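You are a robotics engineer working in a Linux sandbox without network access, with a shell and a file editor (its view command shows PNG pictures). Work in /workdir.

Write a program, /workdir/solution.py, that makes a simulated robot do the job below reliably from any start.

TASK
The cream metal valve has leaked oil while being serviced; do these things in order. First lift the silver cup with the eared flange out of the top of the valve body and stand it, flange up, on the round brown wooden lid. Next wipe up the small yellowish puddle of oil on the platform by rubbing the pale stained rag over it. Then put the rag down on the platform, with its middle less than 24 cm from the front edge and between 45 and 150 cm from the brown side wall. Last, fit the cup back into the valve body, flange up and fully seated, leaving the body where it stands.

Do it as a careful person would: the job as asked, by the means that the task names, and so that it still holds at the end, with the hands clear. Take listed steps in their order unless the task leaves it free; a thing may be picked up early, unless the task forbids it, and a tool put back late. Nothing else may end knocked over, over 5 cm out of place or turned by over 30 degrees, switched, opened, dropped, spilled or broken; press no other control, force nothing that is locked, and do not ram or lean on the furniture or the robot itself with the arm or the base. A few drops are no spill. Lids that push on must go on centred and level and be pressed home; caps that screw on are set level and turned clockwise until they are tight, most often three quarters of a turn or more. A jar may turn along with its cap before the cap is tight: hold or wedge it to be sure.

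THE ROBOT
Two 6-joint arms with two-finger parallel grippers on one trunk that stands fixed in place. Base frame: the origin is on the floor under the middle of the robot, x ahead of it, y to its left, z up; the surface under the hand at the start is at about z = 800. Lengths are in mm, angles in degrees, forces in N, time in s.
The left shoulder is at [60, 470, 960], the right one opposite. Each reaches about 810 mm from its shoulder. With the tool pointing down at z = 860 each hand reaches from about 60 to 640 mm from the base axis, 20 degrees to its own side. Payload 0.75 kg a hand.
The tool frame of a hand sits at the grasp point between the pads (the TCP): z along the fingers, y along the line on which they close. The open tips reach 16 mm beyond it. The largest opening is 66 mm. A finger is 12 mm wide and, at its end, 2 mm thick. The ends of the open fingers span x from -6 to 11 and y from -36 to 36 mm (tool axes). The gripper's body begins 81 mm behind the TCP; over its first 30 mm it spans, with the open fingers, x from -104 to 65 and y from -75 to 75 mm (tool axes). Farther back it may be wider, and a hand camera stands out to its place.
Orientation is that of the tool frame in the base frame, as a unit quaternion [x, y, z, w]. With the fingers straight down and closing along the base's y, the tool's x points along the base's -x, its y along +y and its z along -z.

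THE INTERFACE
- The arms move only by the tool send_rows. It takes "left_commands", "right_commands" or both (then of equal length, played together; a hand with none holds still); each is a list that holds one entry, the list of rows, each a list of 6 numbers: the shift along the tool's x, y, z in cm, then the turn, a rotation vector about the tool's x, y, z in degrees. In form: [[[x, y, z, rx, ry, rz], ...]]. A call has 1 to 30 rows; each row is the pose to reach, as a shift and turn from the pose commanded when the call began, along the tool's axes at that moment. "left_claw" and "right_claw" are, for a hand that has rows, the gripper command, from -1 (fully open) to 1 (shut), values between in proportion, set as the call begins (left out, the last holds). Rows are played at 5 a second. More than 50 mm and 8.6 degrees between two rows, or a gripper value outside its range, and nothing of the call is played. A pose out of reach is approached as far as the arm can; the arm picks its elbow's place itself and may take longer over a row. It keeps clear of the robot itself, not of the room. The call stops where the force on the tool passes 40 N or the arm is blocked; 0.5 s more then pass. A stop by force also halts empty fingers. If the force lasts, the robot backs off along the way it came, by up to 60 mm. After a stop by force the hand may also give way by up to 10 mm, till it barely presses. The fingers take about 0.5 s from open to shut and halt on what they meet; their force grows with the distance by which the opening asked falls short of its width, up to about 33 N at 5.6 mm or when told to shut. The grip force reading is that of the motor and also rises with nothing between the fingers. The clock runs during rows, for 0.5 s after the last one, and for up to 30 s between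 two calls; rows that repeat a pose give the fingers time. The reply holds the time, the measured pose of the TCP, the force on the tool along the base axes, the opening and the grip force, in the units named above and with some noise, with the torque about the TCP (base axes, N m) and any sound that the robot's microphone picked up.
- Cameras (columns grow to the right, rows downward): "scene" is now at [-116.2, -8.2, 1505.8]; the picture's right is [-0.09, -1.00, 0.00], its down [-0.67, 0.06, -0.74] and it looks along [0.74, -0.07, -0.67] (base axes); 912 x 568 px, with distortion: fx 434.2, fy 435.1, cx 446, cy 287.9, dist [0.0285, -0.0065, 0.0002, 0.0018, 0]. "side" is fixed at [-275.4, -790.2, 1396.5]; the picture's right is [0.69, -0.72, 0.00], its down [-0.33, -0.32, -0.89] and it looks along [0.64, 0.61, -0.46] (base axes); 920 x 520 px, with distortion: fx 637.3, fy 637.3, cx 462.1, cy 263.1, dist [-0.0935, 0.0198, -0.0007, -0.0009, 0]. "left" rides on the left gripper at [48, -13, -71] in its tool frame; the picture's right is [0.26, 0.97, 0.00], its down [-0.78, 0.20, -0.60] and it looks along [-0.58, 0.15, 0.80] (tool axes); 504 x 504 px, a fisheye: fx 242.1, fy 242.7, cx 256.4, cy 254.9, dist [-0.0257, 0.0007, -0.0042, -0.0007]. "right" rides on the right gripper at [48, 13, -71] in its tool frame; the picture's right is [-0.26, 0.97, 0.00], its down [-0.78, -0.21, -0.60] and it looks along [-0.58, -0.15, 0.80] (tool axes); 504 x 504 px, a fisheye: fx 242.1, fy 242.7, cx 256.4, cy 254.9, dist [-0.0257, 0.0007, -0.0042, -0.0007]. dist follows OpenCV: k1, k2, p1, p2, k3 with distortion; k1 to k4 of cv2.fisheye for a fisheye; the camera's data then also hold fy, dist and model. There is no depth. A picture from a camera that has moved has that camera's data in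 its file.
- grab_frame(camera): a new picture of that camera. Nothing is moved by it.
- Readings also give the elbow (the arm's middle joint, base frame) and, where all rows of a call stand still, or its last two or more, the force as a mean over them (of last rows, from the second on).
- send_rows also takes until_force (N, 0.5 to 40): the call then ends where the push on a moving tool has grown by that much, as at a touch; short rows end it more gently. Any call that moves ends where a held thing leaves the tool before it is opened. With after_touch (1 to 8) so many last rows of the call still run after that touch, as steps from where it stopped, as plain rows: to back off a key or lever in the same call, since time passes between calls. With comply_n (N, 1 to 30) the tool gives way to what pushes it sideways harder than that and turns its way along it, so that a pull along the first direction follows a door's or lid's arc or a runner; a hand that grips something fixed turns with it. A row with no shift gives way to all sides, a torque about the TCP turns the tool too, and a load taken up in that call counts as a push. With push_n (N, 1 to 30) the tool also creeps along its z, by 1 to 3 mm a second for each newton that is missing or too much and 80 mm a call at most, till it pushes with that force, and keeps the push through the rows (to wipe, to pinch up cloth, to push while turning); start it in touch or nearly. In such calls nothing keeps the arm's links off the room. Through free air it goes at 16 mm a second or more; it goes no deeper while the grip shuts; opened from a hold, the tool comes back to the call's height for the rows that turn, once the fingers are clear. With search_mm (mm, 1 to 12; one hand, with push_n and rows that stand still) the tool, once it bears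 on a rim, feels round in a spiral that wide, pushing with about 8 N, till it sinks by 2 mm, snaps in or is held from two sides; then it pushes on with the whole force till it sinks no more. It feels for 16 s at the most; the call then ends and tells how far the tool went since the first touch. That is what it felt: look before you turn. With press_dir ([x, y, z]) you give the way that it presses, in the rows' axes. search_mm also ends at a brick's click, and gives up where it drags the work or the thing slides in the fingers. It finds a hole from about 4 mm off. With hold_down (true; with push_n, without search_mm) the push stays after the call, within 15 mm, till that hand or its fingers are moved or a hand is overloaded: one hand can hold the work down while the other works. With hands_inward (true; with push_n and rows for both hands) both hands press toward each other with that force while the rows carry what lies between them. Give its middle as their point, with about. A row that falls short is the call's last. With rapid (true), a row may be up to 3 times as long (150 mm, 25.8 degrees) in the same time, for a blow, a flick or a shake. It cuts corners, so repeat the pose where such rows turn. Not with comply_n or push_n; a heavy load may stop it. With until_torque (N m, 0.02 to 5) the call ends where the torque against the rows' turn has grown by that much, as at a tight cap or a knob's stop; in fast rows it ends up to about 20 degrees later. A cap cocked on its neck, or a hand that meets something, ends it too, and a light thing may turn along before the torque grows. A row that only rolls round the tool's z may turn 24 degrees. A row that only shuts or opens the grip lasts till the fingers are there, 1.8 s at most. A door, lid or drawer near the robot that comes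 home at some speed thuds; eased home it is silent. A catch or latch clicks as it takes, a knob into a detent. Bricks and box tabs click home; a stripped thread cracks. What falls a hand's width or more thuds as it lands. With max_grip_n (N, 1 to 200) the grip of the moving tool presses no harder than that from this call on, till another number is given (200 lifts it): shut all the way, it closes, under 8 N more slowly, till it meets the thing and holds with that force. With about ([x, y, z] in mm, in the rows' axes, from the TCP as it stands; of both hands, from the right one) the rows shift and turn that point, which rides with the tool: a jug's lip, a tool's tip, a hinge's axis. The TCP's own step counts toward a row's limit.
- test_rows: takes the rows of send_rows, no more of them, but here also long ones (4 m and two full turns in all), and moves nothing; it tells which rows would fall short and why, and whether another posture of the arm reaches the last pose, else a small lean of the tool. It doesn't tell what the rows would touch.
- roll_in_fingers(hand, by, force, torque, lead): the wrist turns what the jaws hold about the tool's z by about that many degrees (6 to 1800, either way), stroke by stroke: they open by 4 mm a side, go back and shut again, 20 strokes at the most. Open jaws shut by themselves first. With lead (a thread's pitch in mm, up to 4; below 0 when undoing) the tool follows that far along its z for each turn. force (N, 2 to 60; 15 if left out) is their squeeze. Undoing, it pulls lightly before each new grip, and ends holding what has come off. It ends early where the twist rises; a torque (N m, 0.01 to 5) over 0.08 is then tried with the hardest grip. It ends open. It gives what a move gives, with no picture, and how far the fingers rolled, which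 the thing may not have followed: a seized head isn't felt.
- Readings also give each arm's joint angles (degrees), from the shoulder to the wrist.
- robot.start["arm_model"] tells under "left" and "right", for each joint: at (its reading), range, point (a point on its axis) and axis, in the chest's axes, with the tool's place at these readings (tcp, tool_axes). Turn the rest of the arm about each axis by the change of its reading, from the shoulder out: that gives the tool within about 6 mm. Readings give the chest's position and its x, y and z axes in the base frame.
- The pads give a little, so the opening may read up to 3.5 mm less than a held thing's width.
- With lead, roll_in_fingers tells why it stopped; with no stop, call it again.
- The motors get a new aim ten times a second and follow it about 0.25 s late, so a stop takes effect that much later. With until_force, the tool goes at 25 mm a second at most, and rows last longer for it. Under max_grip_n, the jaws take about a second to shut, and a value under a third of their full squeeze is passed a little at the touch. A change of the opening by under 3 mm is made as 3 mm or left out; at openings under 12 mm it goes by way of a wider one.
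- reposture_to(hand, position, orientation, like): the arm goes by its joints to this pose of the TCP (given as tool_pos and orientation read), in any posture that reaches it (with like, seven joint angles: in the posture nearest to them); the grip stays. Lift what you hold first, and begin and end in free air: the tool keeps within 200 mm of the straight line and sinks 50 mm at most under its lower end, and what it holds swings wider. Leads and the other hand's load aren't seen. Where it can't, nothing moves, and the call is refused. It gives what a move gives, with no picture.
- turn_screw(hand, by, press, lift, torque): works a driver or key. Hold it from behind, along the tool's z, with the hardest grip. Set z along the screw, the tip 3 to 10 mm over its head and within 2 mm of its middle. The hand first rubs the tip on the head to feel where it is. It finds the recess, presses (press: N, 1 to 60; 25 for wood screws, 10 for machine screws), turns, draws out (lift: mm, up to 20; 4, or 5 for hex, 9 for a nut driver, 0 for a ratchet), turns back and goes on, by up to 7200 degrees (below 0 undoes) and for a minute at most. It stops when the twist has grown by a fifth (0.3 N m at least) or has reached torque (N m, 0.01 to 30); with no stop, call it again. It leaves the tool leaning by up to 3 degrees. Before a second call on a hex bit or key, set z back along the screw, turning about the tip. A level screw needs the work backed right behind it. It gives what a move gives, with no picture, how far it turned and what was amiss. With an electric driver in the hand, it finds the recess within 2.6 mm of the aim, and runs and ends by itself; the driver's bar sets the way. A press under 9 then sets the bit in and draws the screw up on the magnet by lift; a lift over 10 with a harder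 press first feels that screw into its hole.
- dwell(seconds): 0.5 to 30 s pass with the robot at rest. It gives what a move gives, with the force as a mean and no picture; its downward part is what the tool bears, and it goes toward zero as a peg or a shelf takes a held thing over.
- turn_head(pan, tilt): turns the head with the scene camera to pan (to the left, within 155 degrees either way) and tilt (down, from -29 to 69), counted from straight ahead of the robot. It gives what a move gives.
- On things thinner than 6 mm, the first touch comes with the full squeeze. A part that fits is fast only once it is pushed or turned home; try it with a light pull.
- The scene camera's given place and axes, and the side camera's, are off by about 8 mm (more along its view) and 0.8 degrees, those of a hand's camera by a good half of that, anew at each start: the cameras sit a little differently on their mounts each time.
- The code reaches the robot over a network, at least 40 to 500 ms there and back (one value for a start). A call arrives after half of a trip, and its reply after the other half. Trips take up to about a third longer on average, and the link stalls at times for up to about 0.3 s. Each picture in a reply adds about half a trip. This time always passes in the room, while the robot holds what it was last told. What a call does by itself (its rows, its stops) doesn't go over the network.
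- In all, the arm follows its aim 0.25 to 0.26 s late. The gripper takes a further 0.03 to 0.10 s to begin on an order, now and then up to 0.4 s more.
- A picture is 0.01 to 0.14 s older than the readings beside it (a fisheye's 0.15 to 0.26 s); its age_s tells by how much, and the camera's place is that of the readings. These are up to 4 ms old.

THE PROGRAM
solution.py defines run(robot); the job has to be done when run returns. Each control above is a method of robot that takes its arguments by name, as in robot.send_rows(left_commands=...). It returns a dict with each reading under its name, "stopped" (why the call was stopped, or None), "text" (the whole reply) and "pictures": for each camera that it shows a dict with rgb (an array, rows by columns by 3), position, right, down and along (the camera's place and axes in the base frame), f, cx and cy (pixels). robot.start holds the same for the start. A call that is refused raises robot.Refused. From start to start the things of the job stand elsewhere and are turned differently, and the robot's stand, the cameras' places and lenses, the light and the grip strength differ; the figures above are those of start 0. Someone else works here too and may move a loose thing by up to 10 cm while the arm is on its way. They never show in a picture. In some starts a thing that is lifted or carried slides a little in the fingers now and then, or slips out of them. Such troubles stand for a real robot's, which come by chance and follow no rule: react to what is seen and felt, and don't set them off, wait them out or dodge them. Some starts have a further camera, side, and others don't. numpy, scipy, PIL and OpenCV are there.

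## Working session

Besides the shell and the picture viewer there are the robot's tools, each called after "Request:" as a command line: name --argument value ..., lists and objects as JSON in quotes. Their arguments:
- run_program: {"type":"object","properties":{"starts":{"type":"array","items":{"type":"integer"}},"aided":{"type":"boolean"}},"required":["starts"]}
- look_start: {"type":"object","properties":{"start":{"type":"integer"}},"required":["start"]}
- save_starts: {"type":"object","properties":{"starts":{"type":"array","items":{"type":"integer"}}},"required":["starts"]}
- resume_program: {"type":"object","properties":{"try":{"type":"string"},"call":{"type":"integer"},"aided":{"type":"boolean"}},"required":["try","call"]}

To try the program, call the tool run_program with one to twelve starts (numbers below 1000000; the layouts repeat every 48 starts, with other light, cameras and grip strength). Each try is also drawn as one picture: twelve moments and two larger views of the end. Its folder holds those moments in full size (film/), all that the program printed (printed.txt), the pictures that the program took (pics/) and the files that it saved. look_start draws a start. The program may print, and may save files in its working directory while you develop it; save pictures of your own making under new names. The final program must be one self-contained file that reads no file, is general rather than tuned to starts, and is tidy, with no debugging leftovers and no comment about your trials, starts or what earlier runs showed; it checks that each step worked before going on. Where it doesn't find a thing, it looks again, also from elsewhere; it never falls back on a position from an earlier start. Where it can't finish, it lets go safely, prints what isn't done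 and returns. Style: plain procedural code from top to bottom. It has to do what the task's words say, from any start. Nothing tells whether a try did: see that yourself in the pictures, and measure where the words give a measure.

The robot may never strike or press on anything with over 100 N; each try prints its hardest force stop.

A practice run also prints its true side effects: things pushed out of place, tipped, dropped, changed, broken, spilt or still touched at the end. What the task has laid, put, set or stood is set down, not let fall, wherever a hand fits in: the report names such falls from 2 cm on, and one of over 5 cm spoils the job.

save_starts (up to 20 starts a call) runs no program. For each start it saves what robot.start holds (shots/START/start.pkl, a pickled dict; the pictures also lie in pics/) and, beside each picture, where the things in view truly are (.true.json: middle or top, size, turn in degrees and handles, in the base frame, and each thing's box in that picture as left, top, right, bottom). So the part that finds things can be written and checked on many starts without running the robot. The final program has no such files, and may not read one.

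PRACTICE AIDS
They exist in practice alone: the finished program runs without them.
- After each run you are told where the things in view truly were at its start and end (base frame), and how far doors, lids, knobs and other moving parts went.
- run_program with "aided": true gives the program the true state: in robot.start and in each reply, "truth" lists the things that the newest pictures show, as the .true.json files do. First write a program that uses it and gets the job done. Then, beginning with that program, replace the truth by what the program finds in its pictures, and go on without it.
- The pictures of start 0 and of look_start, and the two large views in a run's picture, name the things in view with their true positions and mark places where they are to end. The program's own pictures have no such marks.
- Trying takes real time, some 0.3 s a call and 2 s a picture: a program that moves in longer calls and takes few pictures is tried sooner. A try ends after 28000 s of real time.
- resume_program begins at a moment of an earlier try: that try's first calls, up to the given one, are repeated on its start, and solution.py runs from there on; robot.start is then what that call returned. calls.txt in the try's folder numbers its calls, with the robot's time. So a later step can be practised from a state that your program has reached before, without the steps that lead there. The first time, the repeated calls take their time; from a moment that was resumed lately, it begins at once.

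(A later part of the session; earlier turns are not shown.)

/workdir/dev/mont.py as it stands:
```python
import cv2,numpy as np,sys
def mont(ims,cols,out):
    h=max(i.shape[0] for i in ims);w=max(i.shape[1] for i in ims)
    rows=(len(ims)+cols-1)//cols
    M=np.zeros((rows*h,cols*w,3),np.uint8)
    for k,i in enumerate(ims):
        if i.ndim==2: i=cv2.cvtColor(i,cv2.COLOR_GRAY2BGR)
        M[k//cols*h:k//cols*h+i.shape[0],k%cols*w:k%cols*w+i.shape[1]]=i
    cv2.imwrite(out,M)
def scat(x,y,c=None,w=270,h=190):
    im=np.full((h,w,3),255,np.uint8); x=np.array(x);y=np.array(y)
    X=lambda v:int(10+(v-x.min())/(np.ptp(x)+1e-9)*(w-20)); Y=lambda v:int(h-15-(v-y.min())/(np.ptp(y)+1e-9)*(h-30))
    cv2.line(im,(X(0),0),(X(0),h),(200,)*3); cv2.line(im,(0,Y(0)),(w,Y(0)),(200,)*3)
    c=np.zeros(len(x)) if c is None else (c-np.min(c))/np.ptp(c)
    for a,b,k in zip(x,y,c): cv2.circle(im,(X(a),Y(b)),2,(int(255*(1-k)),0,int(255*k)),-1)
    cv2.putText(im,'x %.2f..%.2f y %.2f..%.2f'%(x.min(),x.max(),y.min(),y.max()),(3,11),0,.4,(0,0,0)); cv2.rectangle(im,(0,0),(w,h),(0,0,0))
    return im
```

View /tmp/a.png

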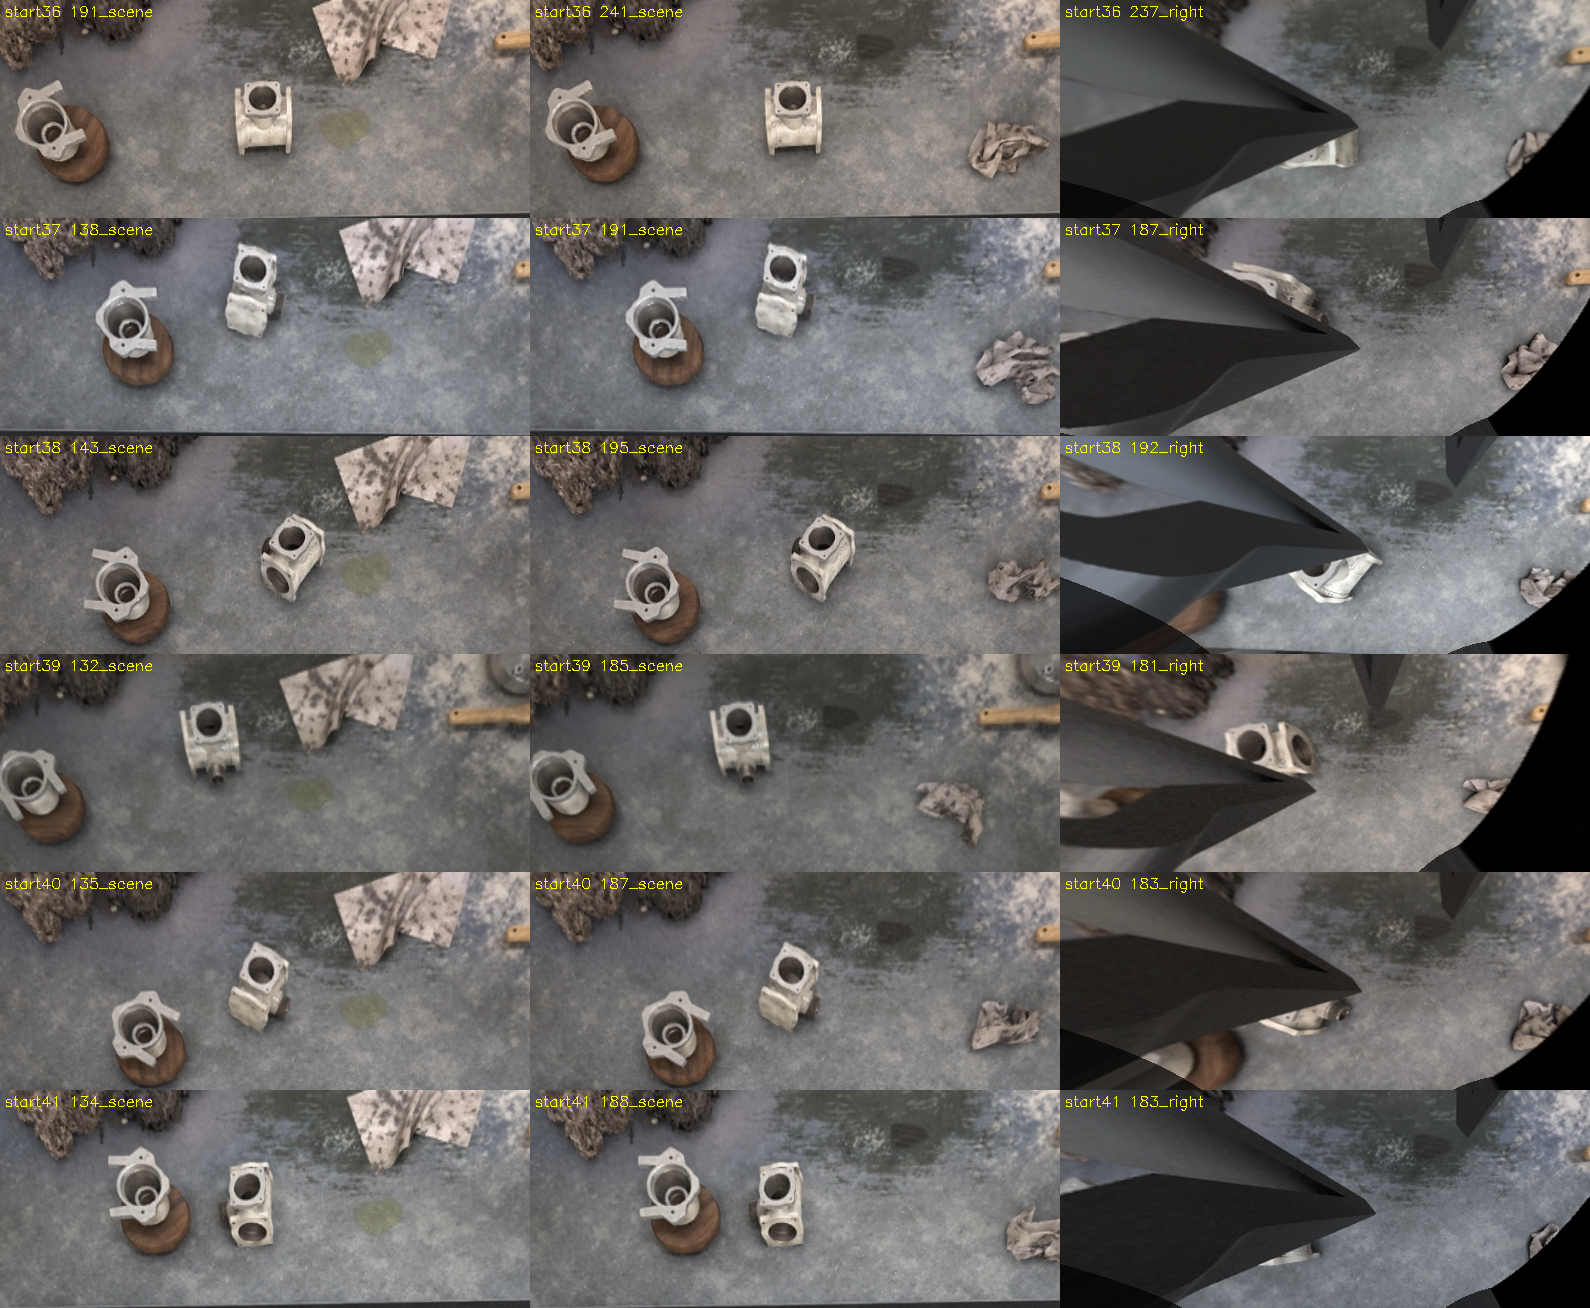

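View /tmp/b.png

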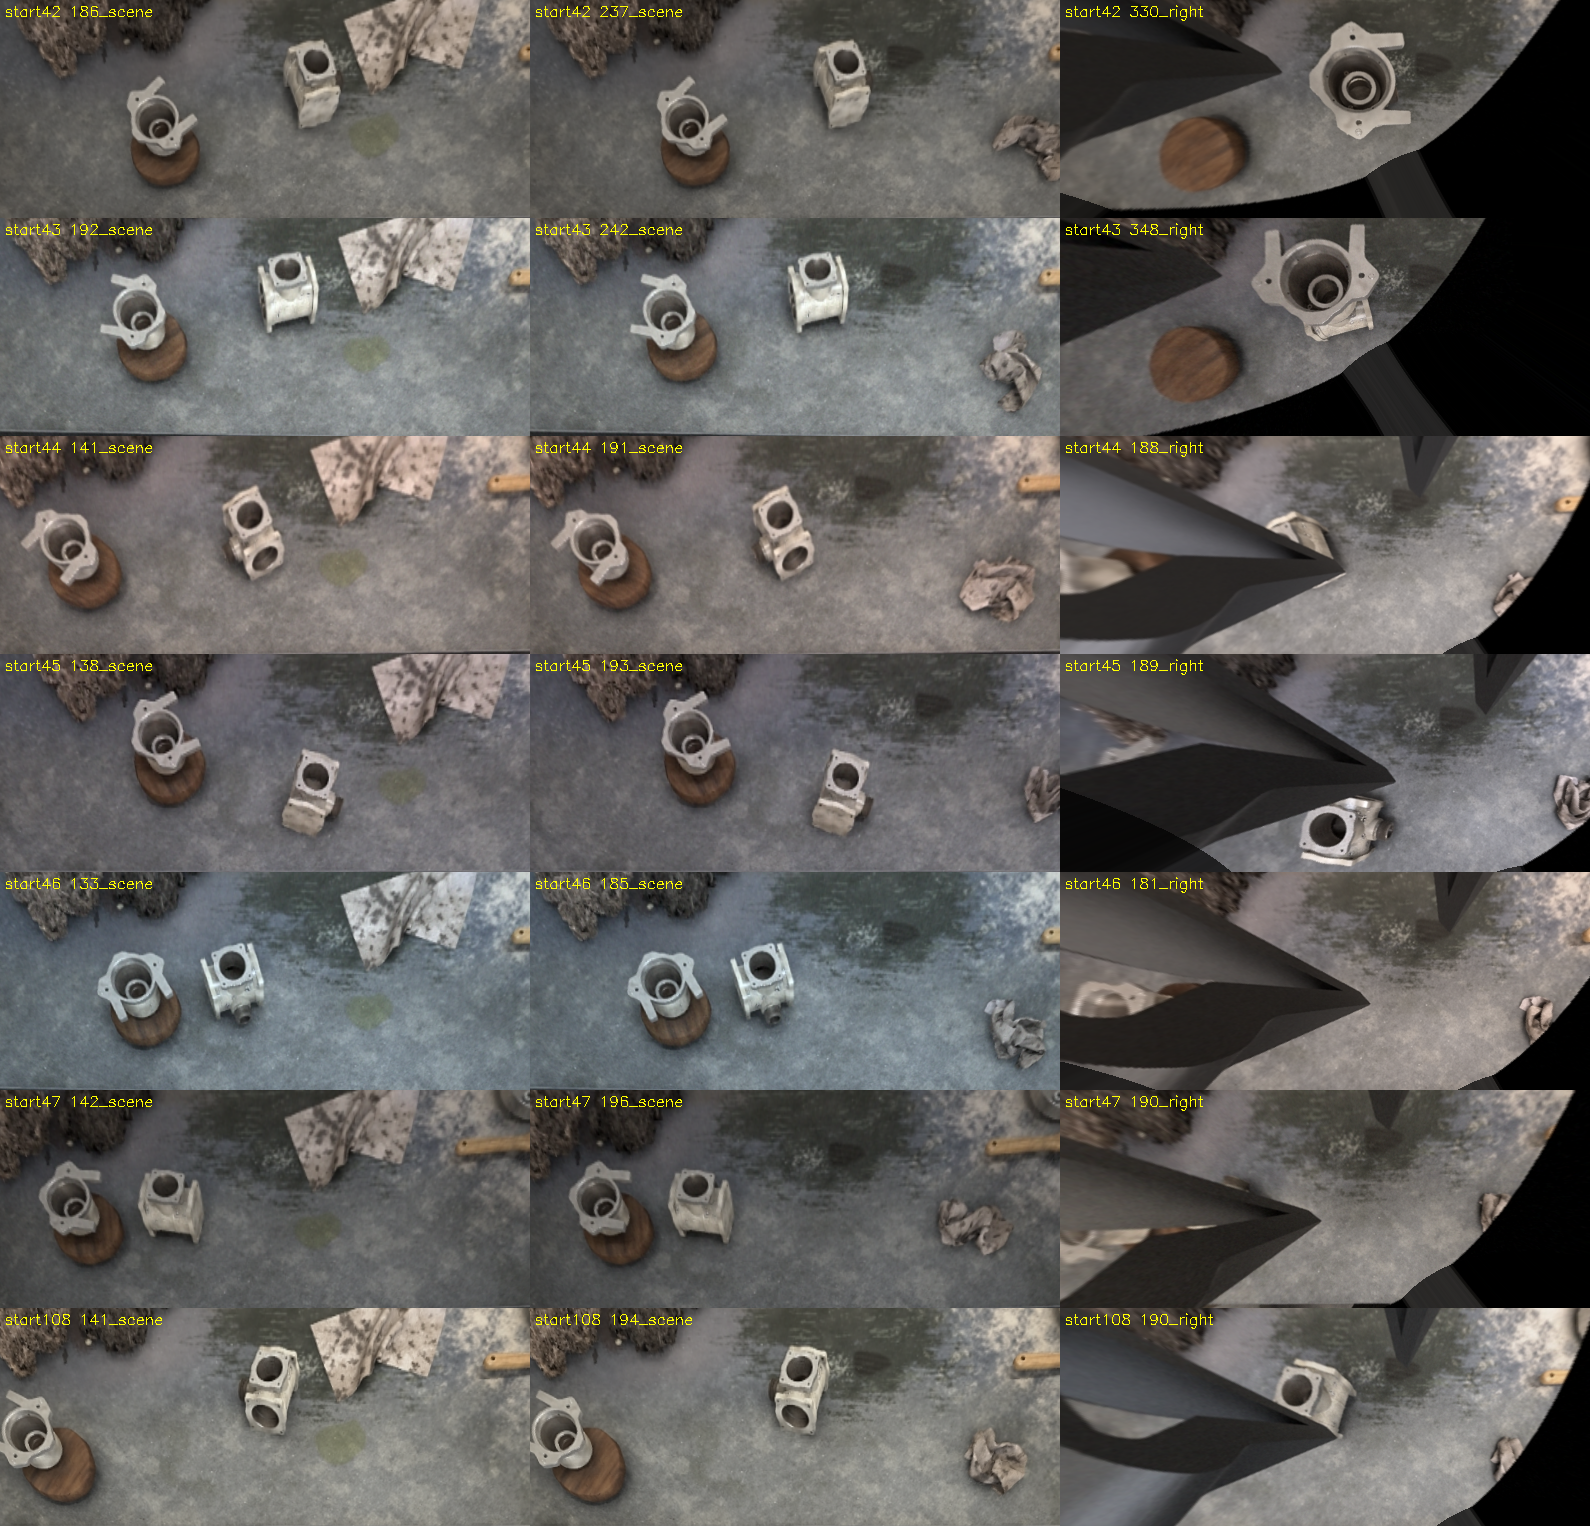

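```bash
cd /workdir/dev; python3 - <<'EOF'
import cv2,glob,numpy as np
from mont import mont
ims=[]
for s in range(36,48):
    f=sorted(glob.glob(f'/workdir/runs/031_start{s}/film/*.png'))[-1]
    im=cv2.imread(f); 
    if s==36: print(im.shape)
    im=cv2.resize(im,(530,int(530*im.shape[0]/im.shape[1])),interpolation=cv2.INTER_AREA)
    cv2.putText(im,str(s),(4,36),0,.7,(0,255,255),2); ims.append(im)
mont(ims,3,'/tmp/a.png')
EOF
grep -il -E 'thud|crack|sound' /workdir/runs/03[01]_start*/calls.txt; head -c 600 /workdir/runs/031_start36/calls.txt
```

```text
(400, 640, 3)
1 5.1 s send_rows
2 6.6 s send_rows
3 7.8 s dwell
4 7.9 s grab_frame
5 9.5 s send_rows
6 10.7 s dwell
7 10.9 s grab_frame
8 16.8 s send_rows
9 18.4 s send_rows
10 19.6 s dwell
11 19.8 s grab_frame
12 21.8 s send_rows
13 22.9 s dwell
14 23.1 s grab_frame
15 24.8 s turn_head
16 24.9 s grab_frame
17 30.9 s send_rows
18 31.9 s send_rows
19 33.1 s dwell
20 33.2 s grab_frame
21 38.4 s send_rows
22 39.5 s dwell
23 39.7 s grab_frame
24 47.3 s send_rows
25 49.0 s send_rows
26 50.1 s dwell
27 50.3 s grab_frame
28 55.4 s send_rows
29 56.6 s dwell
30 56.8 s grab_frame
31 64.3 s send_rows
32 68.8 s send_ro
```

View /tmp/a.png

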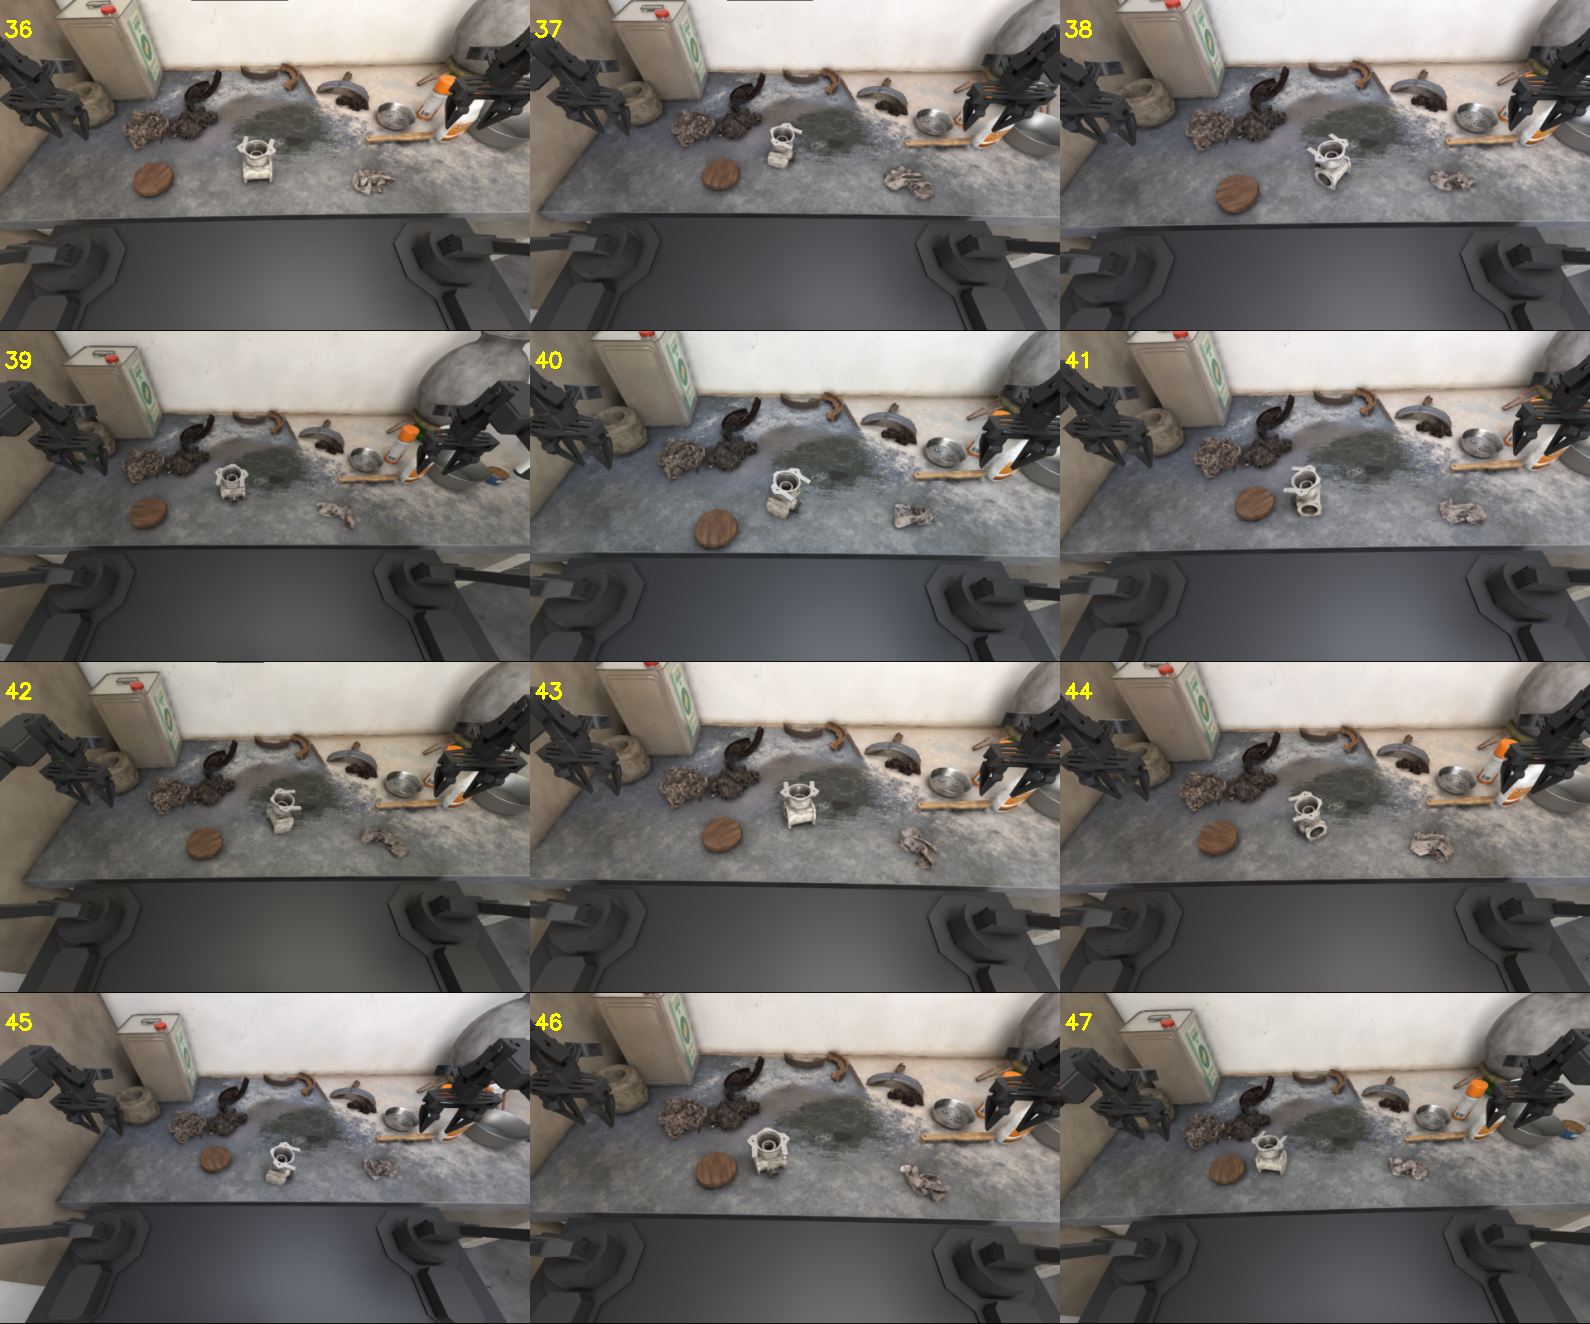

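View /workdir/runs/031_start36/film.png

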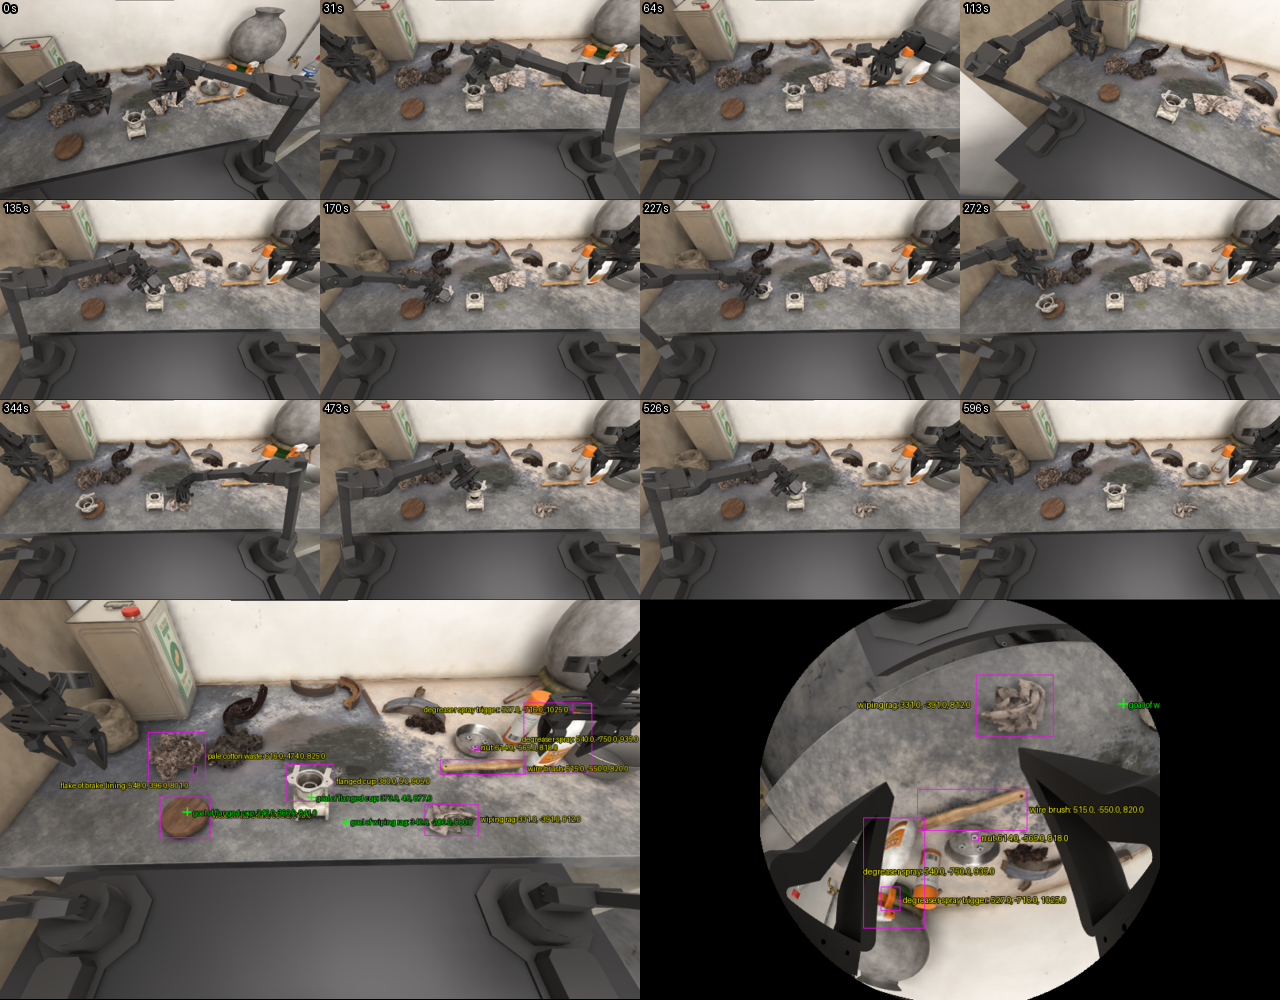

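```bash
cd /workdir; sed -n '400,830p' solution.py
```

```text
    fine = (after[pick] - before[pick]) / np.maximum(4 * here[pick] - 2 * before[pick] - 2 * after[pick], 1e-6)
    return steps[best] + 0.5 * np.clip(fine, -1, 1), peaks[pick]


def edge_misses(matches, pose):
    """By how many pixels a thing's outline misses the edges that it was matched with."""
    return np.concatenate([((project(picture, apply(pose, points)) - targets) * normals).sum(axis=1)
                           for picture, points, normals, targets, _ in matches])


def fit_outline(pictures, edges, pose, spread, reaches=(8, 5, 3, 2), prior=None):
    """Refine a thing's pose so that its edges lie on those of the pictures.

    edges(eye, picture) gives the points and directions of the thing's edges as seen from eye, in its own frame.
    spread tells how far the pose may stray from prior along and about the base axes.
    Returns the pose and the share of the outline in view that lies on an edge.
    """
    prior = pose if prior is None else prior
    stiffness = 1.0 / np.asarray(spread, float) ** 2
    share = 0.0
    for reach in reaches:
        matches = []
        for picture in pictures:
            points, tangents = edges(apply(np.linalg.inv(pose), picture["pose"][:3, 3]), picture)
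            pixels, normals = outline_in_picture(picture, pose, points, tangents)
            seen = sample(picture["free"], pixels, order=0) > 0
            offsets, strengths = nearest_edges(picture, pixels[seen], normals[seen], reach)
            targets = pixels[seen] + normals[seen] * offsets[:, None]
            matches.append((picture, points[seen], normals[seen], targets, np.clip(strengths / 0.7 - 0.2, 0, 1)))
        trust = np.concatenate([match[4] for match in matches])
        if len(trust) < 25:
            return pose, 0.0
        for _ in range(4):
            variants = [pose] + [nudged(pose, 0.01 * axis) for axis in np.eye(6)]
            misses = np.array([edge_misses(matches, variant) for variant in variants])
            slopes = (misses[1:] - misses[0]) / 0.01
            scale = 0.25 * reach
            weights = trust / (1 + (misses[0] / scale) ** 2) / (2 * scale) ** 2
            step = np.linalg.solve((slopes * weights) @ slopes.T + np.diag(stiffness),
                                   stiffness * difference(pose, prior) - (slopes * weights) @ misses[0])
            pose = nudged(pose, step)
        share = float(np.mean(trust * np.exp(-0.5 * (misses[0] / 0.8) ** 2)))
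    return pose, share


def best_fit(picture, edges, poses, spread, tries=6):
    """Rank many poses by how near their outlines come to edges of the right direction, and refine the best."""
    down, across = np.gradient(ndimage.gaussian_filter(picture["grey"], 1.0))
    strength = np.hypot(down, across) + 0.04
    nearness = np.array([ndimage.gaussian_filter(ndimage.maximum_filter(
        np.maximum((np.cos(angle) * across + np.sin(angle) * down) / strength, 0) ** 6, 5), 1.5)
        for angle in np.arange(16) * np.pi / 8])
    points, tangents = edges(apply(np.linalg.inv(poses[0]), picture["pose"][:3, 3]), picture)
    ends = np.stack([points, points + 0.1 * tangents])[:, ::2]
    pixels, ahead = project(picture, np.einsum("pij,enj->epni", poses[:, :3, :3], ends) + poses[:, None, :3, 3])
    along = ahead - pixels
    ways = np.round(np.arctan2(along[..., 0], -along[..., 1]) * 8 / np.pi).astype(int) % 16
    columns, rows = np.moveaxis(np.clip(np.round(pixels).astype(int), 0, np.array(strength.shape[::-1]) - 1), -1, 0)
    scores = ((nearness[ways, rows, columns] - 0.2) * picture["free"][rows, columns]).sum(axis=1)
    fits = [fit_outline([picture], edges, poses[index], spread, (10, 6, 4, 3, 2, 2), prior=poses[0])
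            for index in [0, *np.argsort(-scores)[:tries]]]
    return max(fits, key=lambda fit: fit[1])


def scattered(pose, spread, pivot=None, count=4000):
    """The pose and many others around it, shifted along the base axes and turned about pivot."""
    pivot = pose[:3, 3] if pivot is None else pivot
    steps = np.random.default_rng(0).uniform(-1, 1, (count, 6)) * spread
    steps[0] = 0.0
    poses = np.tile(pose, (count, 1, 1))
    poses[:, :3, 3] -= pivot
    poses[:, :3] = turn(steps[:, 3:]) @ poses[:, :3]
    poses[:, :3, 3] += pivot + steps[:, :3]
    return poses


def top_view(picture, image, z, box):
    """The picture laid flat on the plane at height z, and its usable cells. Rows run along x and columns along y."""
    x, y = np.meshgrid(np.arange(box[0], box[1], CELL), np.arange(box[2], box[3], CELL), indexing="ij")
    pixels = project(picture, np.stack([x, y, np.full(x.shape, float(z))], axis=-1)).astype(np.float32)
    flat = cv2.remap(image.astype(np.float32), pixels, None, cv2.INTER_LINEAR, borderMode=cv2.BORDER_REPLICATE)
    return flat, cv2.remap(picture["free"], pixels, None, cv2.INTER_NEAREST) > 0


def cell_place(box, cells):
    return np.array([box[0], box[2]]) + np.asarray(cells) * CELL


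def search_outline(picture, edges, rotations, z, box, count=5):
    """The likeliest poses, best first, of a thing whose origin is at height z and within box."""
    flat, free = top_view(picture, picture["grey"], z, np.add(box, [-80, 80, -80, 80]))
    slope = np.stack(np.gradient(ndimage.gaussian_filter(flat, 0.7)))
    slope = slope / (np.hypot(*slope) + 0.25) * ndimage.binary_erosion(free)
    slope = ndimage.gaussian_filter(slope, (0, 0.6, 0.6)).astype(np.float32)
    eye, half = picture["pose"][:3, 3], int(80 / CELL)
    middle = np.array([(box[0] + box[1]) / 2, (box[2] + box[3]) / 2, z])
    found = []
    for rotation in rotations:
        pose = make_pose(middle, rotation)
        points, tangents = edges(apply(np.linalg.inv(pose), eye), picture)
        ends = apply(pose, np.stack([points, points + 0.1 * tangents]))
        ends = eye + (ends - eye) * ((z - eye[2]) / (ends[..., 2] - eye[2]))[..., None]
        bright = np.cross(unit(ends[1] - ends[0]), UP)
        cells = np.clip(np.round((ends[0] - middle)[:, :2] / CELL).astype(int) + half, 0, 2 * half)
        score = 0.0
        for axis in (0, 1):
            kernel = np.zeros((2 * half + 1, 2 * half + 1), np.float32)
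            np.add.at(kernel, tuple(cells.T), bright[:, axis] / len(cells))
            score = score + cv2.matchTemplate(slope[axis], kernel, cv2.TM_CCORR)
        best = np.unravel_index(np.argmax(score), score.shape)
        found.append((score[best], make_pose([*cell_place(box, best), z], rotation)))
    found.sort(key=lambda item: -item[0])
    return [pose for _, pose in found[:count]]


def calibrate_camera(bot, hand, pictures):
    """Find where a hand's camera truly sits from the fingers' outlines. Returns how well they fit."""
    pictures = [{**picture, "pose": np.linalg.inv(picture["tool"]) @ picture["pose"],
                 "free": np.ones_like(picture["free"])} for picture in pictures]
    shifts = np.stack(np.meshgrid(np.arange(-12, 12.1, 1.0), np.arange(-10, 10.1, 1.0), np.arange(-14, 14.1, 2.0)), -1)
    shifts = shifts.reshape(-1, 1, 3)
    scores = 0.0
    for picture in pictures:
        points, tangents = finger_edges(picture["opening"])
        pixels, normals = outline_in_picture(picture, np.eye(4), points[::2] + shifts, tangents[::2])
        rise = sample(picture["grey"], pixels + 2 * normals) - sample(picture["grey"], pixels - 2 * normals)
        scores = scores + np.tanh(rise / 1.5).sum(axis=1)
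    guess = make_pose(shifts[np.argmax(scores), 0])
    fingers, share = fit_outline(pictures, lambda eye, picture: finger_edges(picture["opening"]), guess,
                                 [5, 5, 6, 0.3, 0.3, 0.3], (5, 3, 2, 2), prior=np.eye(4))
    if share > 0.5:
        bot["mount"][hand] = np.linalg.inv(fingers) @ bot["mount"][hand]
    return share


# ---------------------------------------------------------------- the things' shapes

def ring(radius, z, count, bright_outside=True, centre=(0.0, 0.0)):
    angles = np.linspace(0, 2 * np.pi, count, endpoint=False)
    around = np.column_stack([np.cos(angles), np.sin(angles), np.zeros(count)])
    return radius * around + [*centre, z], np.cross(UP, around) * (1 if bright_outside else -1)


def polyline(corners, z):
    """Points and directions along a level line whose right side is the bright one."""
    points, tangents = [], []
    corners = np.column_stack([corners, np.full(len(corners), z)])
    for start, end in zip(corners, corners[1:]):
        count = max(1, int(length(end - start) / 3.0))
        points.append(start + np.outer((np.arange(count) + 0.5) / count, end - start))
        tangents.append(np.tile(unit(end - start), (count, 1)))
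    return np.vstack(points), np.vstack(tangents)


def joined(parts):
    return tuple(np.vstack(column) for column in zip(*parts))


@functools.cache
def flange_outline(z=0.0):
    half = np.array(FLANGE_HALF)
    return polyline(np.vstack([half, half[-2::-1] * [-1, 1], half[:1]]), z)


def chosen(part, keep):
    return part[0][keep], part[1][keep]


def seen_through(eye, part, radius, z):
    """The stretches of an edge whose lines of sight pass through a round opening at height z."""
    points = part[0]
    crossing = points + (eye - points) * ((z - points[:, 2]) / (eye[2] - points[:, 2]))[:, None]
    return chosen(part, length(crossing[:, :2]) < radius - 1.0)


def in_silhouette(eye, part, flange_radius):
    """The stretches of an edge that have none of the cup's spigot, wall or flange before or behind them."""
    rays = part[0] + np.r_[-80:0:4, 4:110:4][:, None, None] * unit(eye - part[0])
    levels = np.searchsorted([1.0 - CUP_HEIGHT, 1.0 - WALL_HEIGHT, -FLANGE_HEIGHT, 0.0], rays[..., 2])
    return chosen(part, (length(rays[..., :2]) >= np.array([0.0, 20.0, 33.0, flange_radius, 0.0])[levels]).all(axis=0))


def wall_edges(eye):
    """The outline of the cup's wall and spigot."""
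    parts = []
    for radius, z, count in ((WALL_RADIUS, -WALL_HEIGHT, 56), (SPIGOT_RADIUS, -CUP_HEIGHT, 36)):
        end = ring(radius, z, count, bright_outside=eye[2] < z)
        parts.append(chosen(end, (((eye - end[0]) * end[0])[:, :2].sum(axis=1) > 0) == (eye[2] > z)))
    for side in (-1, 1) if length(eye[:2]) > max(abs(eye[2]), 2 * WALL_RADIUS) else ():
        graze = turn(UP * side * np.degrees(np.arccos(WALL_RADIUS / length(eye[:2])))) @ unit(eye * [1, 1, 0])
        parts.append((np.linspace(35.5 * graze - 43 * UP, 36.8 * graze - 15 * UP, 15), np.tile(-side * UP, (15, 1))))
    return in_silhouette(eye, joined(parts), 50.0)


def flange_edges(eye):
    """The flange's outline. From close above only its top's sharp edges count; seen edge on, it gets fewer points."""
    points, tangents = flange_outline()
    facing = (unit(eye - points) * np.cross(UP, tangents)).sum(axis=1) > 0.05
    if length(eye) < 400 and eye[2] > 0.4 * length(eye):
        return chosen((points, tangents), ~facing)
    top = chosen((points, np.sign(eye[2]) * tangents), facing == (eye[2] < 0))
    under = chosen((points - FLANGE_HEIGHT * UP, np.sign(eye[2] + FLANGE_HEIGHT) * tangents),
                   facing == (eye[2] > -FLANGE_HEIGHT))
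    stride = 1 if abs(eye[2]) > 0.6 * length(eye) else 2 if abs(eye[2]) > 0.45 * length(eye) else 4
    return in_silhouette(eye, chosen(joined([top, under]), slice(0, None, stride)), 33.0)


def cup_edges(eye, _picture):
    """The cup's edges, as far as they show from eye."""
    parts = [wall_edges(eye), flange_edges(eye)]
    if eye[2] < -CUP_HEIGHT - 0.2 * length(eye):
        parts.append(ring(14.3, -CUP_HEIGHT, 36, bright_outside=False))
    if eye[2] < 0.1 * length(eye):
        return joined(parts)
    bore, mouth = ring(BORE_RADIUS, -FLANGE_HEIGHT, 50), ring(MOUTH_RADIUS, 0.0, 50)
    floor = joined([ring(21.25, -BORE_DEPTH, 36, bright_outside=False), ring(15.5, -BORE_DEPTH, 30)])
    inside = joined([bore, seen_through(eye, floor, BORE_RADIUS, -FLANGE_HEIGHT)])
    parts.append(seen_through(eye, inside, MOUTH_RADIUS, 0.0))
    if length(eye) < 400 and eye[2] > 0.4 * length(eye):
        parts.append(seen_through(eye, mouth, BORE_RADIUS, -FLANGE_HEIGHT))
        parts += [ring(2.8, 0.0, 10, centre=(x, 1.75)) for x in (-46.35, 46.35)]  # the holes in the ears
    return joined(parts)


def body_edges(eye, _picture):
    """The socket, the four holes around it and the tops of the side flanges."""
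    holes = [ring(2.0, 0.0, 6, centre=(x, y)) for x in (-23.5, 23.5) for y in (-23.5, 23.5) if length(eye) < 400]
    flanges = [polyline([(-49.0, -25.0), (-49.0, 22.0)], -10.5), polyline([(47.2, 22.0), (47.2, -25.0)], -12.0)]
    return joined([ring(SOCKET_RADIUS, 0.0, 80), *holes, *flanges])


def without_cup(picture, cup):
    """The picture with the pixels that the cup hides marked as unusable."""
    free = picture["free"].copy()
    for z in (0.0, -8.0):
        cv2.fillPoly(free, [np.round(project(picture, apply(cup, flange_outline(z)[0]))).astype(np.int32)], 0)
    wall = np.vstack([ring(radius, z, 36)[0] for radius, z in ((36.0, 0.0), (35.0, -48.0), (21.0, -CUP_HEIGHT))])
    cv2.fillConvexPoly(free, cv2.convexHull(np.round(project(picture, apply(cup, wall))).astype(np.int32)), 0)
    return {**picture, "free": cv2.erode(free, np.ones((5, 5), np.uint8))}


def resting_body(yaw):
    """How the body stands: it leans toward its threaded stub."""
    return turn([0, 0, yaw]) @ turn([BODY_LEAN, 0, 0])


def standing_body(pose):
    """The body as it stands on the platform, at the place of a measured pose."""
    return make_pose([*pose[:2, 3], PLATFORM_Z + BODY_HEIGHT], resting_body(yaw_of(pose)))


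def cup_in_body():
    return make_pose([0.0, 0.0, CUP_HEIGHT - SEAT_DEPTH], turn([0, 0, -12.0]))


def rim_grip(bearing, tilt, radius, depth, lean, flipped):
    """The tool's pose in the cup's frame, tilted in toward the cup's axis and leaning along its rim."""
    rotation = turn([-tilt, 0, 0]) @ turn([0, 0, 180 * flipped]) @ turn([0, 180 + lean, 0])
    return spin_by(bearing - 90.0) @ make_pose([0.0, radius, -depth] - rotation @ TIP, rotation)


def spigot_grip(bearing, lean, flipped):
    """The tool's pose in the cup's frame with the fingers around the spigot, pointing toward bearing by lean."""
    rotation = turn([0, lean, 0]) @ turn([0, 0, 180 * flipped])
    tips = np.array([0.1 * lean, 0.0, SEAT_DEPTH - CUP_HEIGHT - 0.07 * lean])
    return spin_by(bearing) @ make_pose(tips - rotation @ TIP, rotation)


def wall_grips(depth):
    """Pinches with one finger in the bore and the other outside the wall, each with its drawback."""
    return [(rank + 0.25 * abs(lean), rim_grip(bearing, tilt, 33.5 + tilt * (0.28 - 0.017 * depth),
                                               depth - 0.07 * abs(lean), lean, flipped))
            for rank, (bearing, tilt) in enumerate(WALL_GRIPS) for lean in (0, 10, -10, 20, 30) for flipped in (0, 1)]


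def flange_grips():
    return [(0.25 * abs(lean), rim_grip(bearing, 90.0, radius, 4.0, lean, flipped))
            for bearing, radius in FLANGE_GRIPS for lean in (0, 20, -20) for flipped in (0, 1)]


def spigot_grips():
    return [(45.0 - lean, spigot_grip(bearing, lean, flipped))
            for bearing, _ in HINGES for lean in (45.0, 15.0) for flipped in (0, 1)]


def cup_middle(cup):
    return apply(cup, -0.5 * CUP_HEIGHT * UP)


def cup_hull():
    return np.vstack([flange_outline()[0], flange_outline(-FLANGE_HEIGHT)[0],
                      ring(WALL_RADIUS, -WALL_HEIGHT, 36)[0], ring(SPIGOT_RADIUS, -CUP_HEIGHT, 24)[0]])


def lying(cup):
    """The cup lowered until it touches the platform."""
    return shifted(cup, UP * (PLATFORM_Z - apply(cup, cup_hull())[:, 2].min()))


# ---------------------------------------------------------------- finding things in one picture

def box_around(place, half):
    return place[0] - half, place[0] + half, place[1] - half, place[1] + half


def tints(picture, z, box):
    """Top views of how red, how yellow and how bright things are beside the grey platform, and the usable cells."""
    platform, free = top_view(picture, picture["rgb"], PLATFORM_Z, (260, 500, -500, 560))
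    flat, usable = top_view(picture, picture["rgb"], z, box)
    grey = np.median(platform[free], axis=0) if free.any() else np.full(3, 120.0)
    red, green, blue = np.moveaxis(ndimage.gaussian_filter(flat, (1.5, 1.5, 0)) / np.maximum(grey, 1.0), -1, 0)
    usable = ndimage.binary_erosion(usable, iterations=2)
    return (red - green) / np.maximum(green, 0.3), 2 * green - red - blue, green, usable


def disc_sum(image, radius):
    span = np.arange(-int(radius / CELL), int(radius / CELL) + 1) * CELL
    disc = (np.hypot(*np.meshgrid(span, span)) <= radius).astype(np.float32)
    return cv2.filter2D(image.astype(np.float32), -1, disc * CELL ** 2, borderType=cv2.BORDER_CONSTANT)


def find_lid(picture, box=WORK_AREA):
    """The middle of the lid's top: a disc that is red-brown wherever it shows, with grey around it."""
    box = np.add(box, [-70, 70, -70, 70])
    outline_z = PLATFORM_Z + LID_HEIGHT * (0.85 if "tool" in picture else 0.35)  # the head also sees the lid's side
    redness, _, brightness, free = tints(picture, outline_z, box)
    brown = np.clip((redness - 0.16) / 0.03, 0, 1) * ((brightness < 1.2) & free)
    inside, around = disc_sum(brown, LID_RADIUS), disc_sum(brown, LID_RADIUS + 15)
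    seen, seen_around = disc_sum(free, LID_RADIUS), disc_sum(free, LID_RADIUS + 15)
    wrong = seen - inside + around - inside
    best = np.unravel_index(np.argmax(inside - wrong), inside.shape)
    if inside[best] < 3500 or wrong[best] > 0.3 * inside[best] or (seen_around - seen)[best] < 1800:
        return None
    return np.array([*cell_place(box, best), PLATFORM_Z + LID_HEIGHT])


def find_puddle(picture, box=WORK_AREA):
    """The middle of the puddle: a small patch that is yellower than all around it."""
    _, yellowness, _, free = tints(picture, PLATFORM_Z, box)
    sums = [disc_sum(np.clip(yellowness, 0, 0.25) * free, radius) for radius in (35, 55, 75)]
    areas = [disc_sum(free, radius) for radius in (55, 75)]
    contrast = sums[0] / (np.pi * 35 ** 2) - (sums[2] - sums[1]) / (areas[1] - areas[0] + 100)
    best = np.unravel_index(np.argmax(contrast), contrast.shape)
    return np.array([*cell_place(box, best), PLATFORM_Z]) if contrast[best] > 0.06 else None


def find_oil(picture, puddle):
    """The places near the puddle that show oil."""
    box = box_around(puddle, 90)
    redness, yellowness, brightness, free = tints(picture, PLATFORM_Z, box)
    if not free.any():
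        return np.zeros((0, 2))
    oil = free & (yellowness > np.percentile(yellowness[free], 30) + 0.07) & (redness < 0.04) & (brightness > 0.6)
    places = cell_place(box, np.argwhere(ndimage.binary_opening(oil)))
    return places[length(places - puddle[:2]) < 80]


def find_rag(picture, near=None):
    """The places that the rag covers. It is pinker than the platform, less red than wood and paler than the waste.

    Given a place near it, it may also be bunched up or partly hidden.
    """
    box, least_area, least_brightness = (WORK_AREA, 8000, 1.05) if near is None else (box_around(near, 240), 1200, 0.6)
    redness, yellowness, brightness, free = tints(picture, PLATFORM_Z + 10.0, box)
    wood = ndimage.binary_dilation(ndimage.binary_opening(redness > 0.19, iterations=4), iterations=8)
    pink = ndimage.gaussian_filter(redness - yellowness / np.maximum(brightness, 0.3), 2.0)
    labels, count = ndimage.label(ndimage.binary_opening((pink > 0.1) & free & ~wood, iterations=5))
    patches = [labels == label for label in range(1, count + 1)]
    patches = [patch for patch in patches if least_area < patch.sum() * CELL ** 2 < 60000
               and np.percentile(brightness[patch], 75) > least_brightness]
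    return cell_place(box, np.argwhere(max(patches, key=np.sum))) if patches else None


def find_front_edge(picture):
    """The x of the platform's front edge, where the grey top gives way to the dark below it."""
    box = (140, 340, -350, 350)
    _, _, brightness, free = tints(picture, PLATFORM_Z, box)
    rise = np.gradient(np.median(brightness, axis=1))
    return box[0] + CELL * np.argmax(rise) if free.mean() > 0.8 and rise.max() > 0.06 else None


def find_side_wall(picture):
    """The y of the brown wall's foot, where the grey of the platform turns brown."""
    box = (280, 520, 500, 1300)
    redness, _, brightness, free = tints(picture, PLATFORM_Z, box)
    brown = np.where(free & (brightness > 0.55), np.sign(redness - 0.045), 0.0).mean(axis=0)
    grey_so_far = np.cumsum(-brown)
    foot = np.argmax(grey_so_far)
    return box[2] + CELL * foot if min(grey_so_far[foot], grey_so_far[foot] - grey_so_far[-1]) > 20 else None


def find_by_outline(picture, edges, rotations, z, box, needed):
    """The best fit of a thing that stands within box, if it is good enough."""
    fits = [fit_outline([picture], edges, guess, [20, 20, 1, 2, 2, 10], (4, 3, 2, 2))
            for guess in search_outline(picture, edges, rotations, z, box)]
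    pose, share = max(fits, key=lambda fit: fit[1])
    return pose if share > needed else None


def find_seated_cup(picture):
    cups = [make_pose([0, 0, PLATFORM_Z + BODY_HEIGHT], resting_body(yaw)) @ cup_in_body() for yaw in range(0, 360, 6)]
    return find_by_outline(picture, cup_edges, [cup[:3, :3] for cup in cups], cups[0][2, 3], WORK_AREA, 0.5)


def changed_places(picture, earlier, count=5):
    """The places on the platform that look most unlike those in an earlier picture."""
    _, _, now, free = tints(picture, PLATFORM_Z + 25.0, FALL_AREA)
    _, _, then, was_free = tints(earlier, PLATFORM_Z + 25.0, FALL_AREA)
    change = disc_sum(np.clip(np.abs(now - then) - 0.12, 0.0, 0.2) * (free & was_free), 45.0)
    cells = np.moveaxis(np.indices(change.shape), 0, -1)
    places = []
    for _ in range(count):
        best = np.unravel_index(np.argmax(change), change.shape)
        change[length(cells - best) * CELL < 110.0] = -1.0
        places.append(cell_place(FALL_AREA, best))
    return places


def find_cup(picture, earlier, last_place, ruled_out):
    """The cup wherever it is: upright near its last place, or any way up where the picture has changed.

    What looks like a fallen cup at one of the places that are ruled out is passed over.
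    """
    upright = [turn([0, 0, yaw]) for yaw in range(0, 360, 8)]
    anyhow = Rotation.from_quat(np.random.default_rng(0).normal(size=(3500, 4))).as_matrix()
    standing = [(upright, height + CUP_HEIGHT, 5) for height in (BODY_HEIGHT - SEAT_DEPTH, LID_HEIGHT, 0.0)]
    fallen = [(anyhow[anyhow[:, 2, 2] > -0.4], 50.0, 50), (anyhow[anyhow[:, 2, 2] < -0.4], 20.0, 15)]
    fallen += [(np.array(upright) @ turn([180, 0, 0]), height, 5) for height in (LID_HEIGHT, 0.0)]
    places = sorted(changed_places(picture, earlier), key=lambda place: length(place - last_place[:2]))
    eye = picture["pose"][:3, 3]
    areas = [(box_around(last_place, 130), standing)] + [(box_around(place, 90), standing + fallen) for place in places]
```

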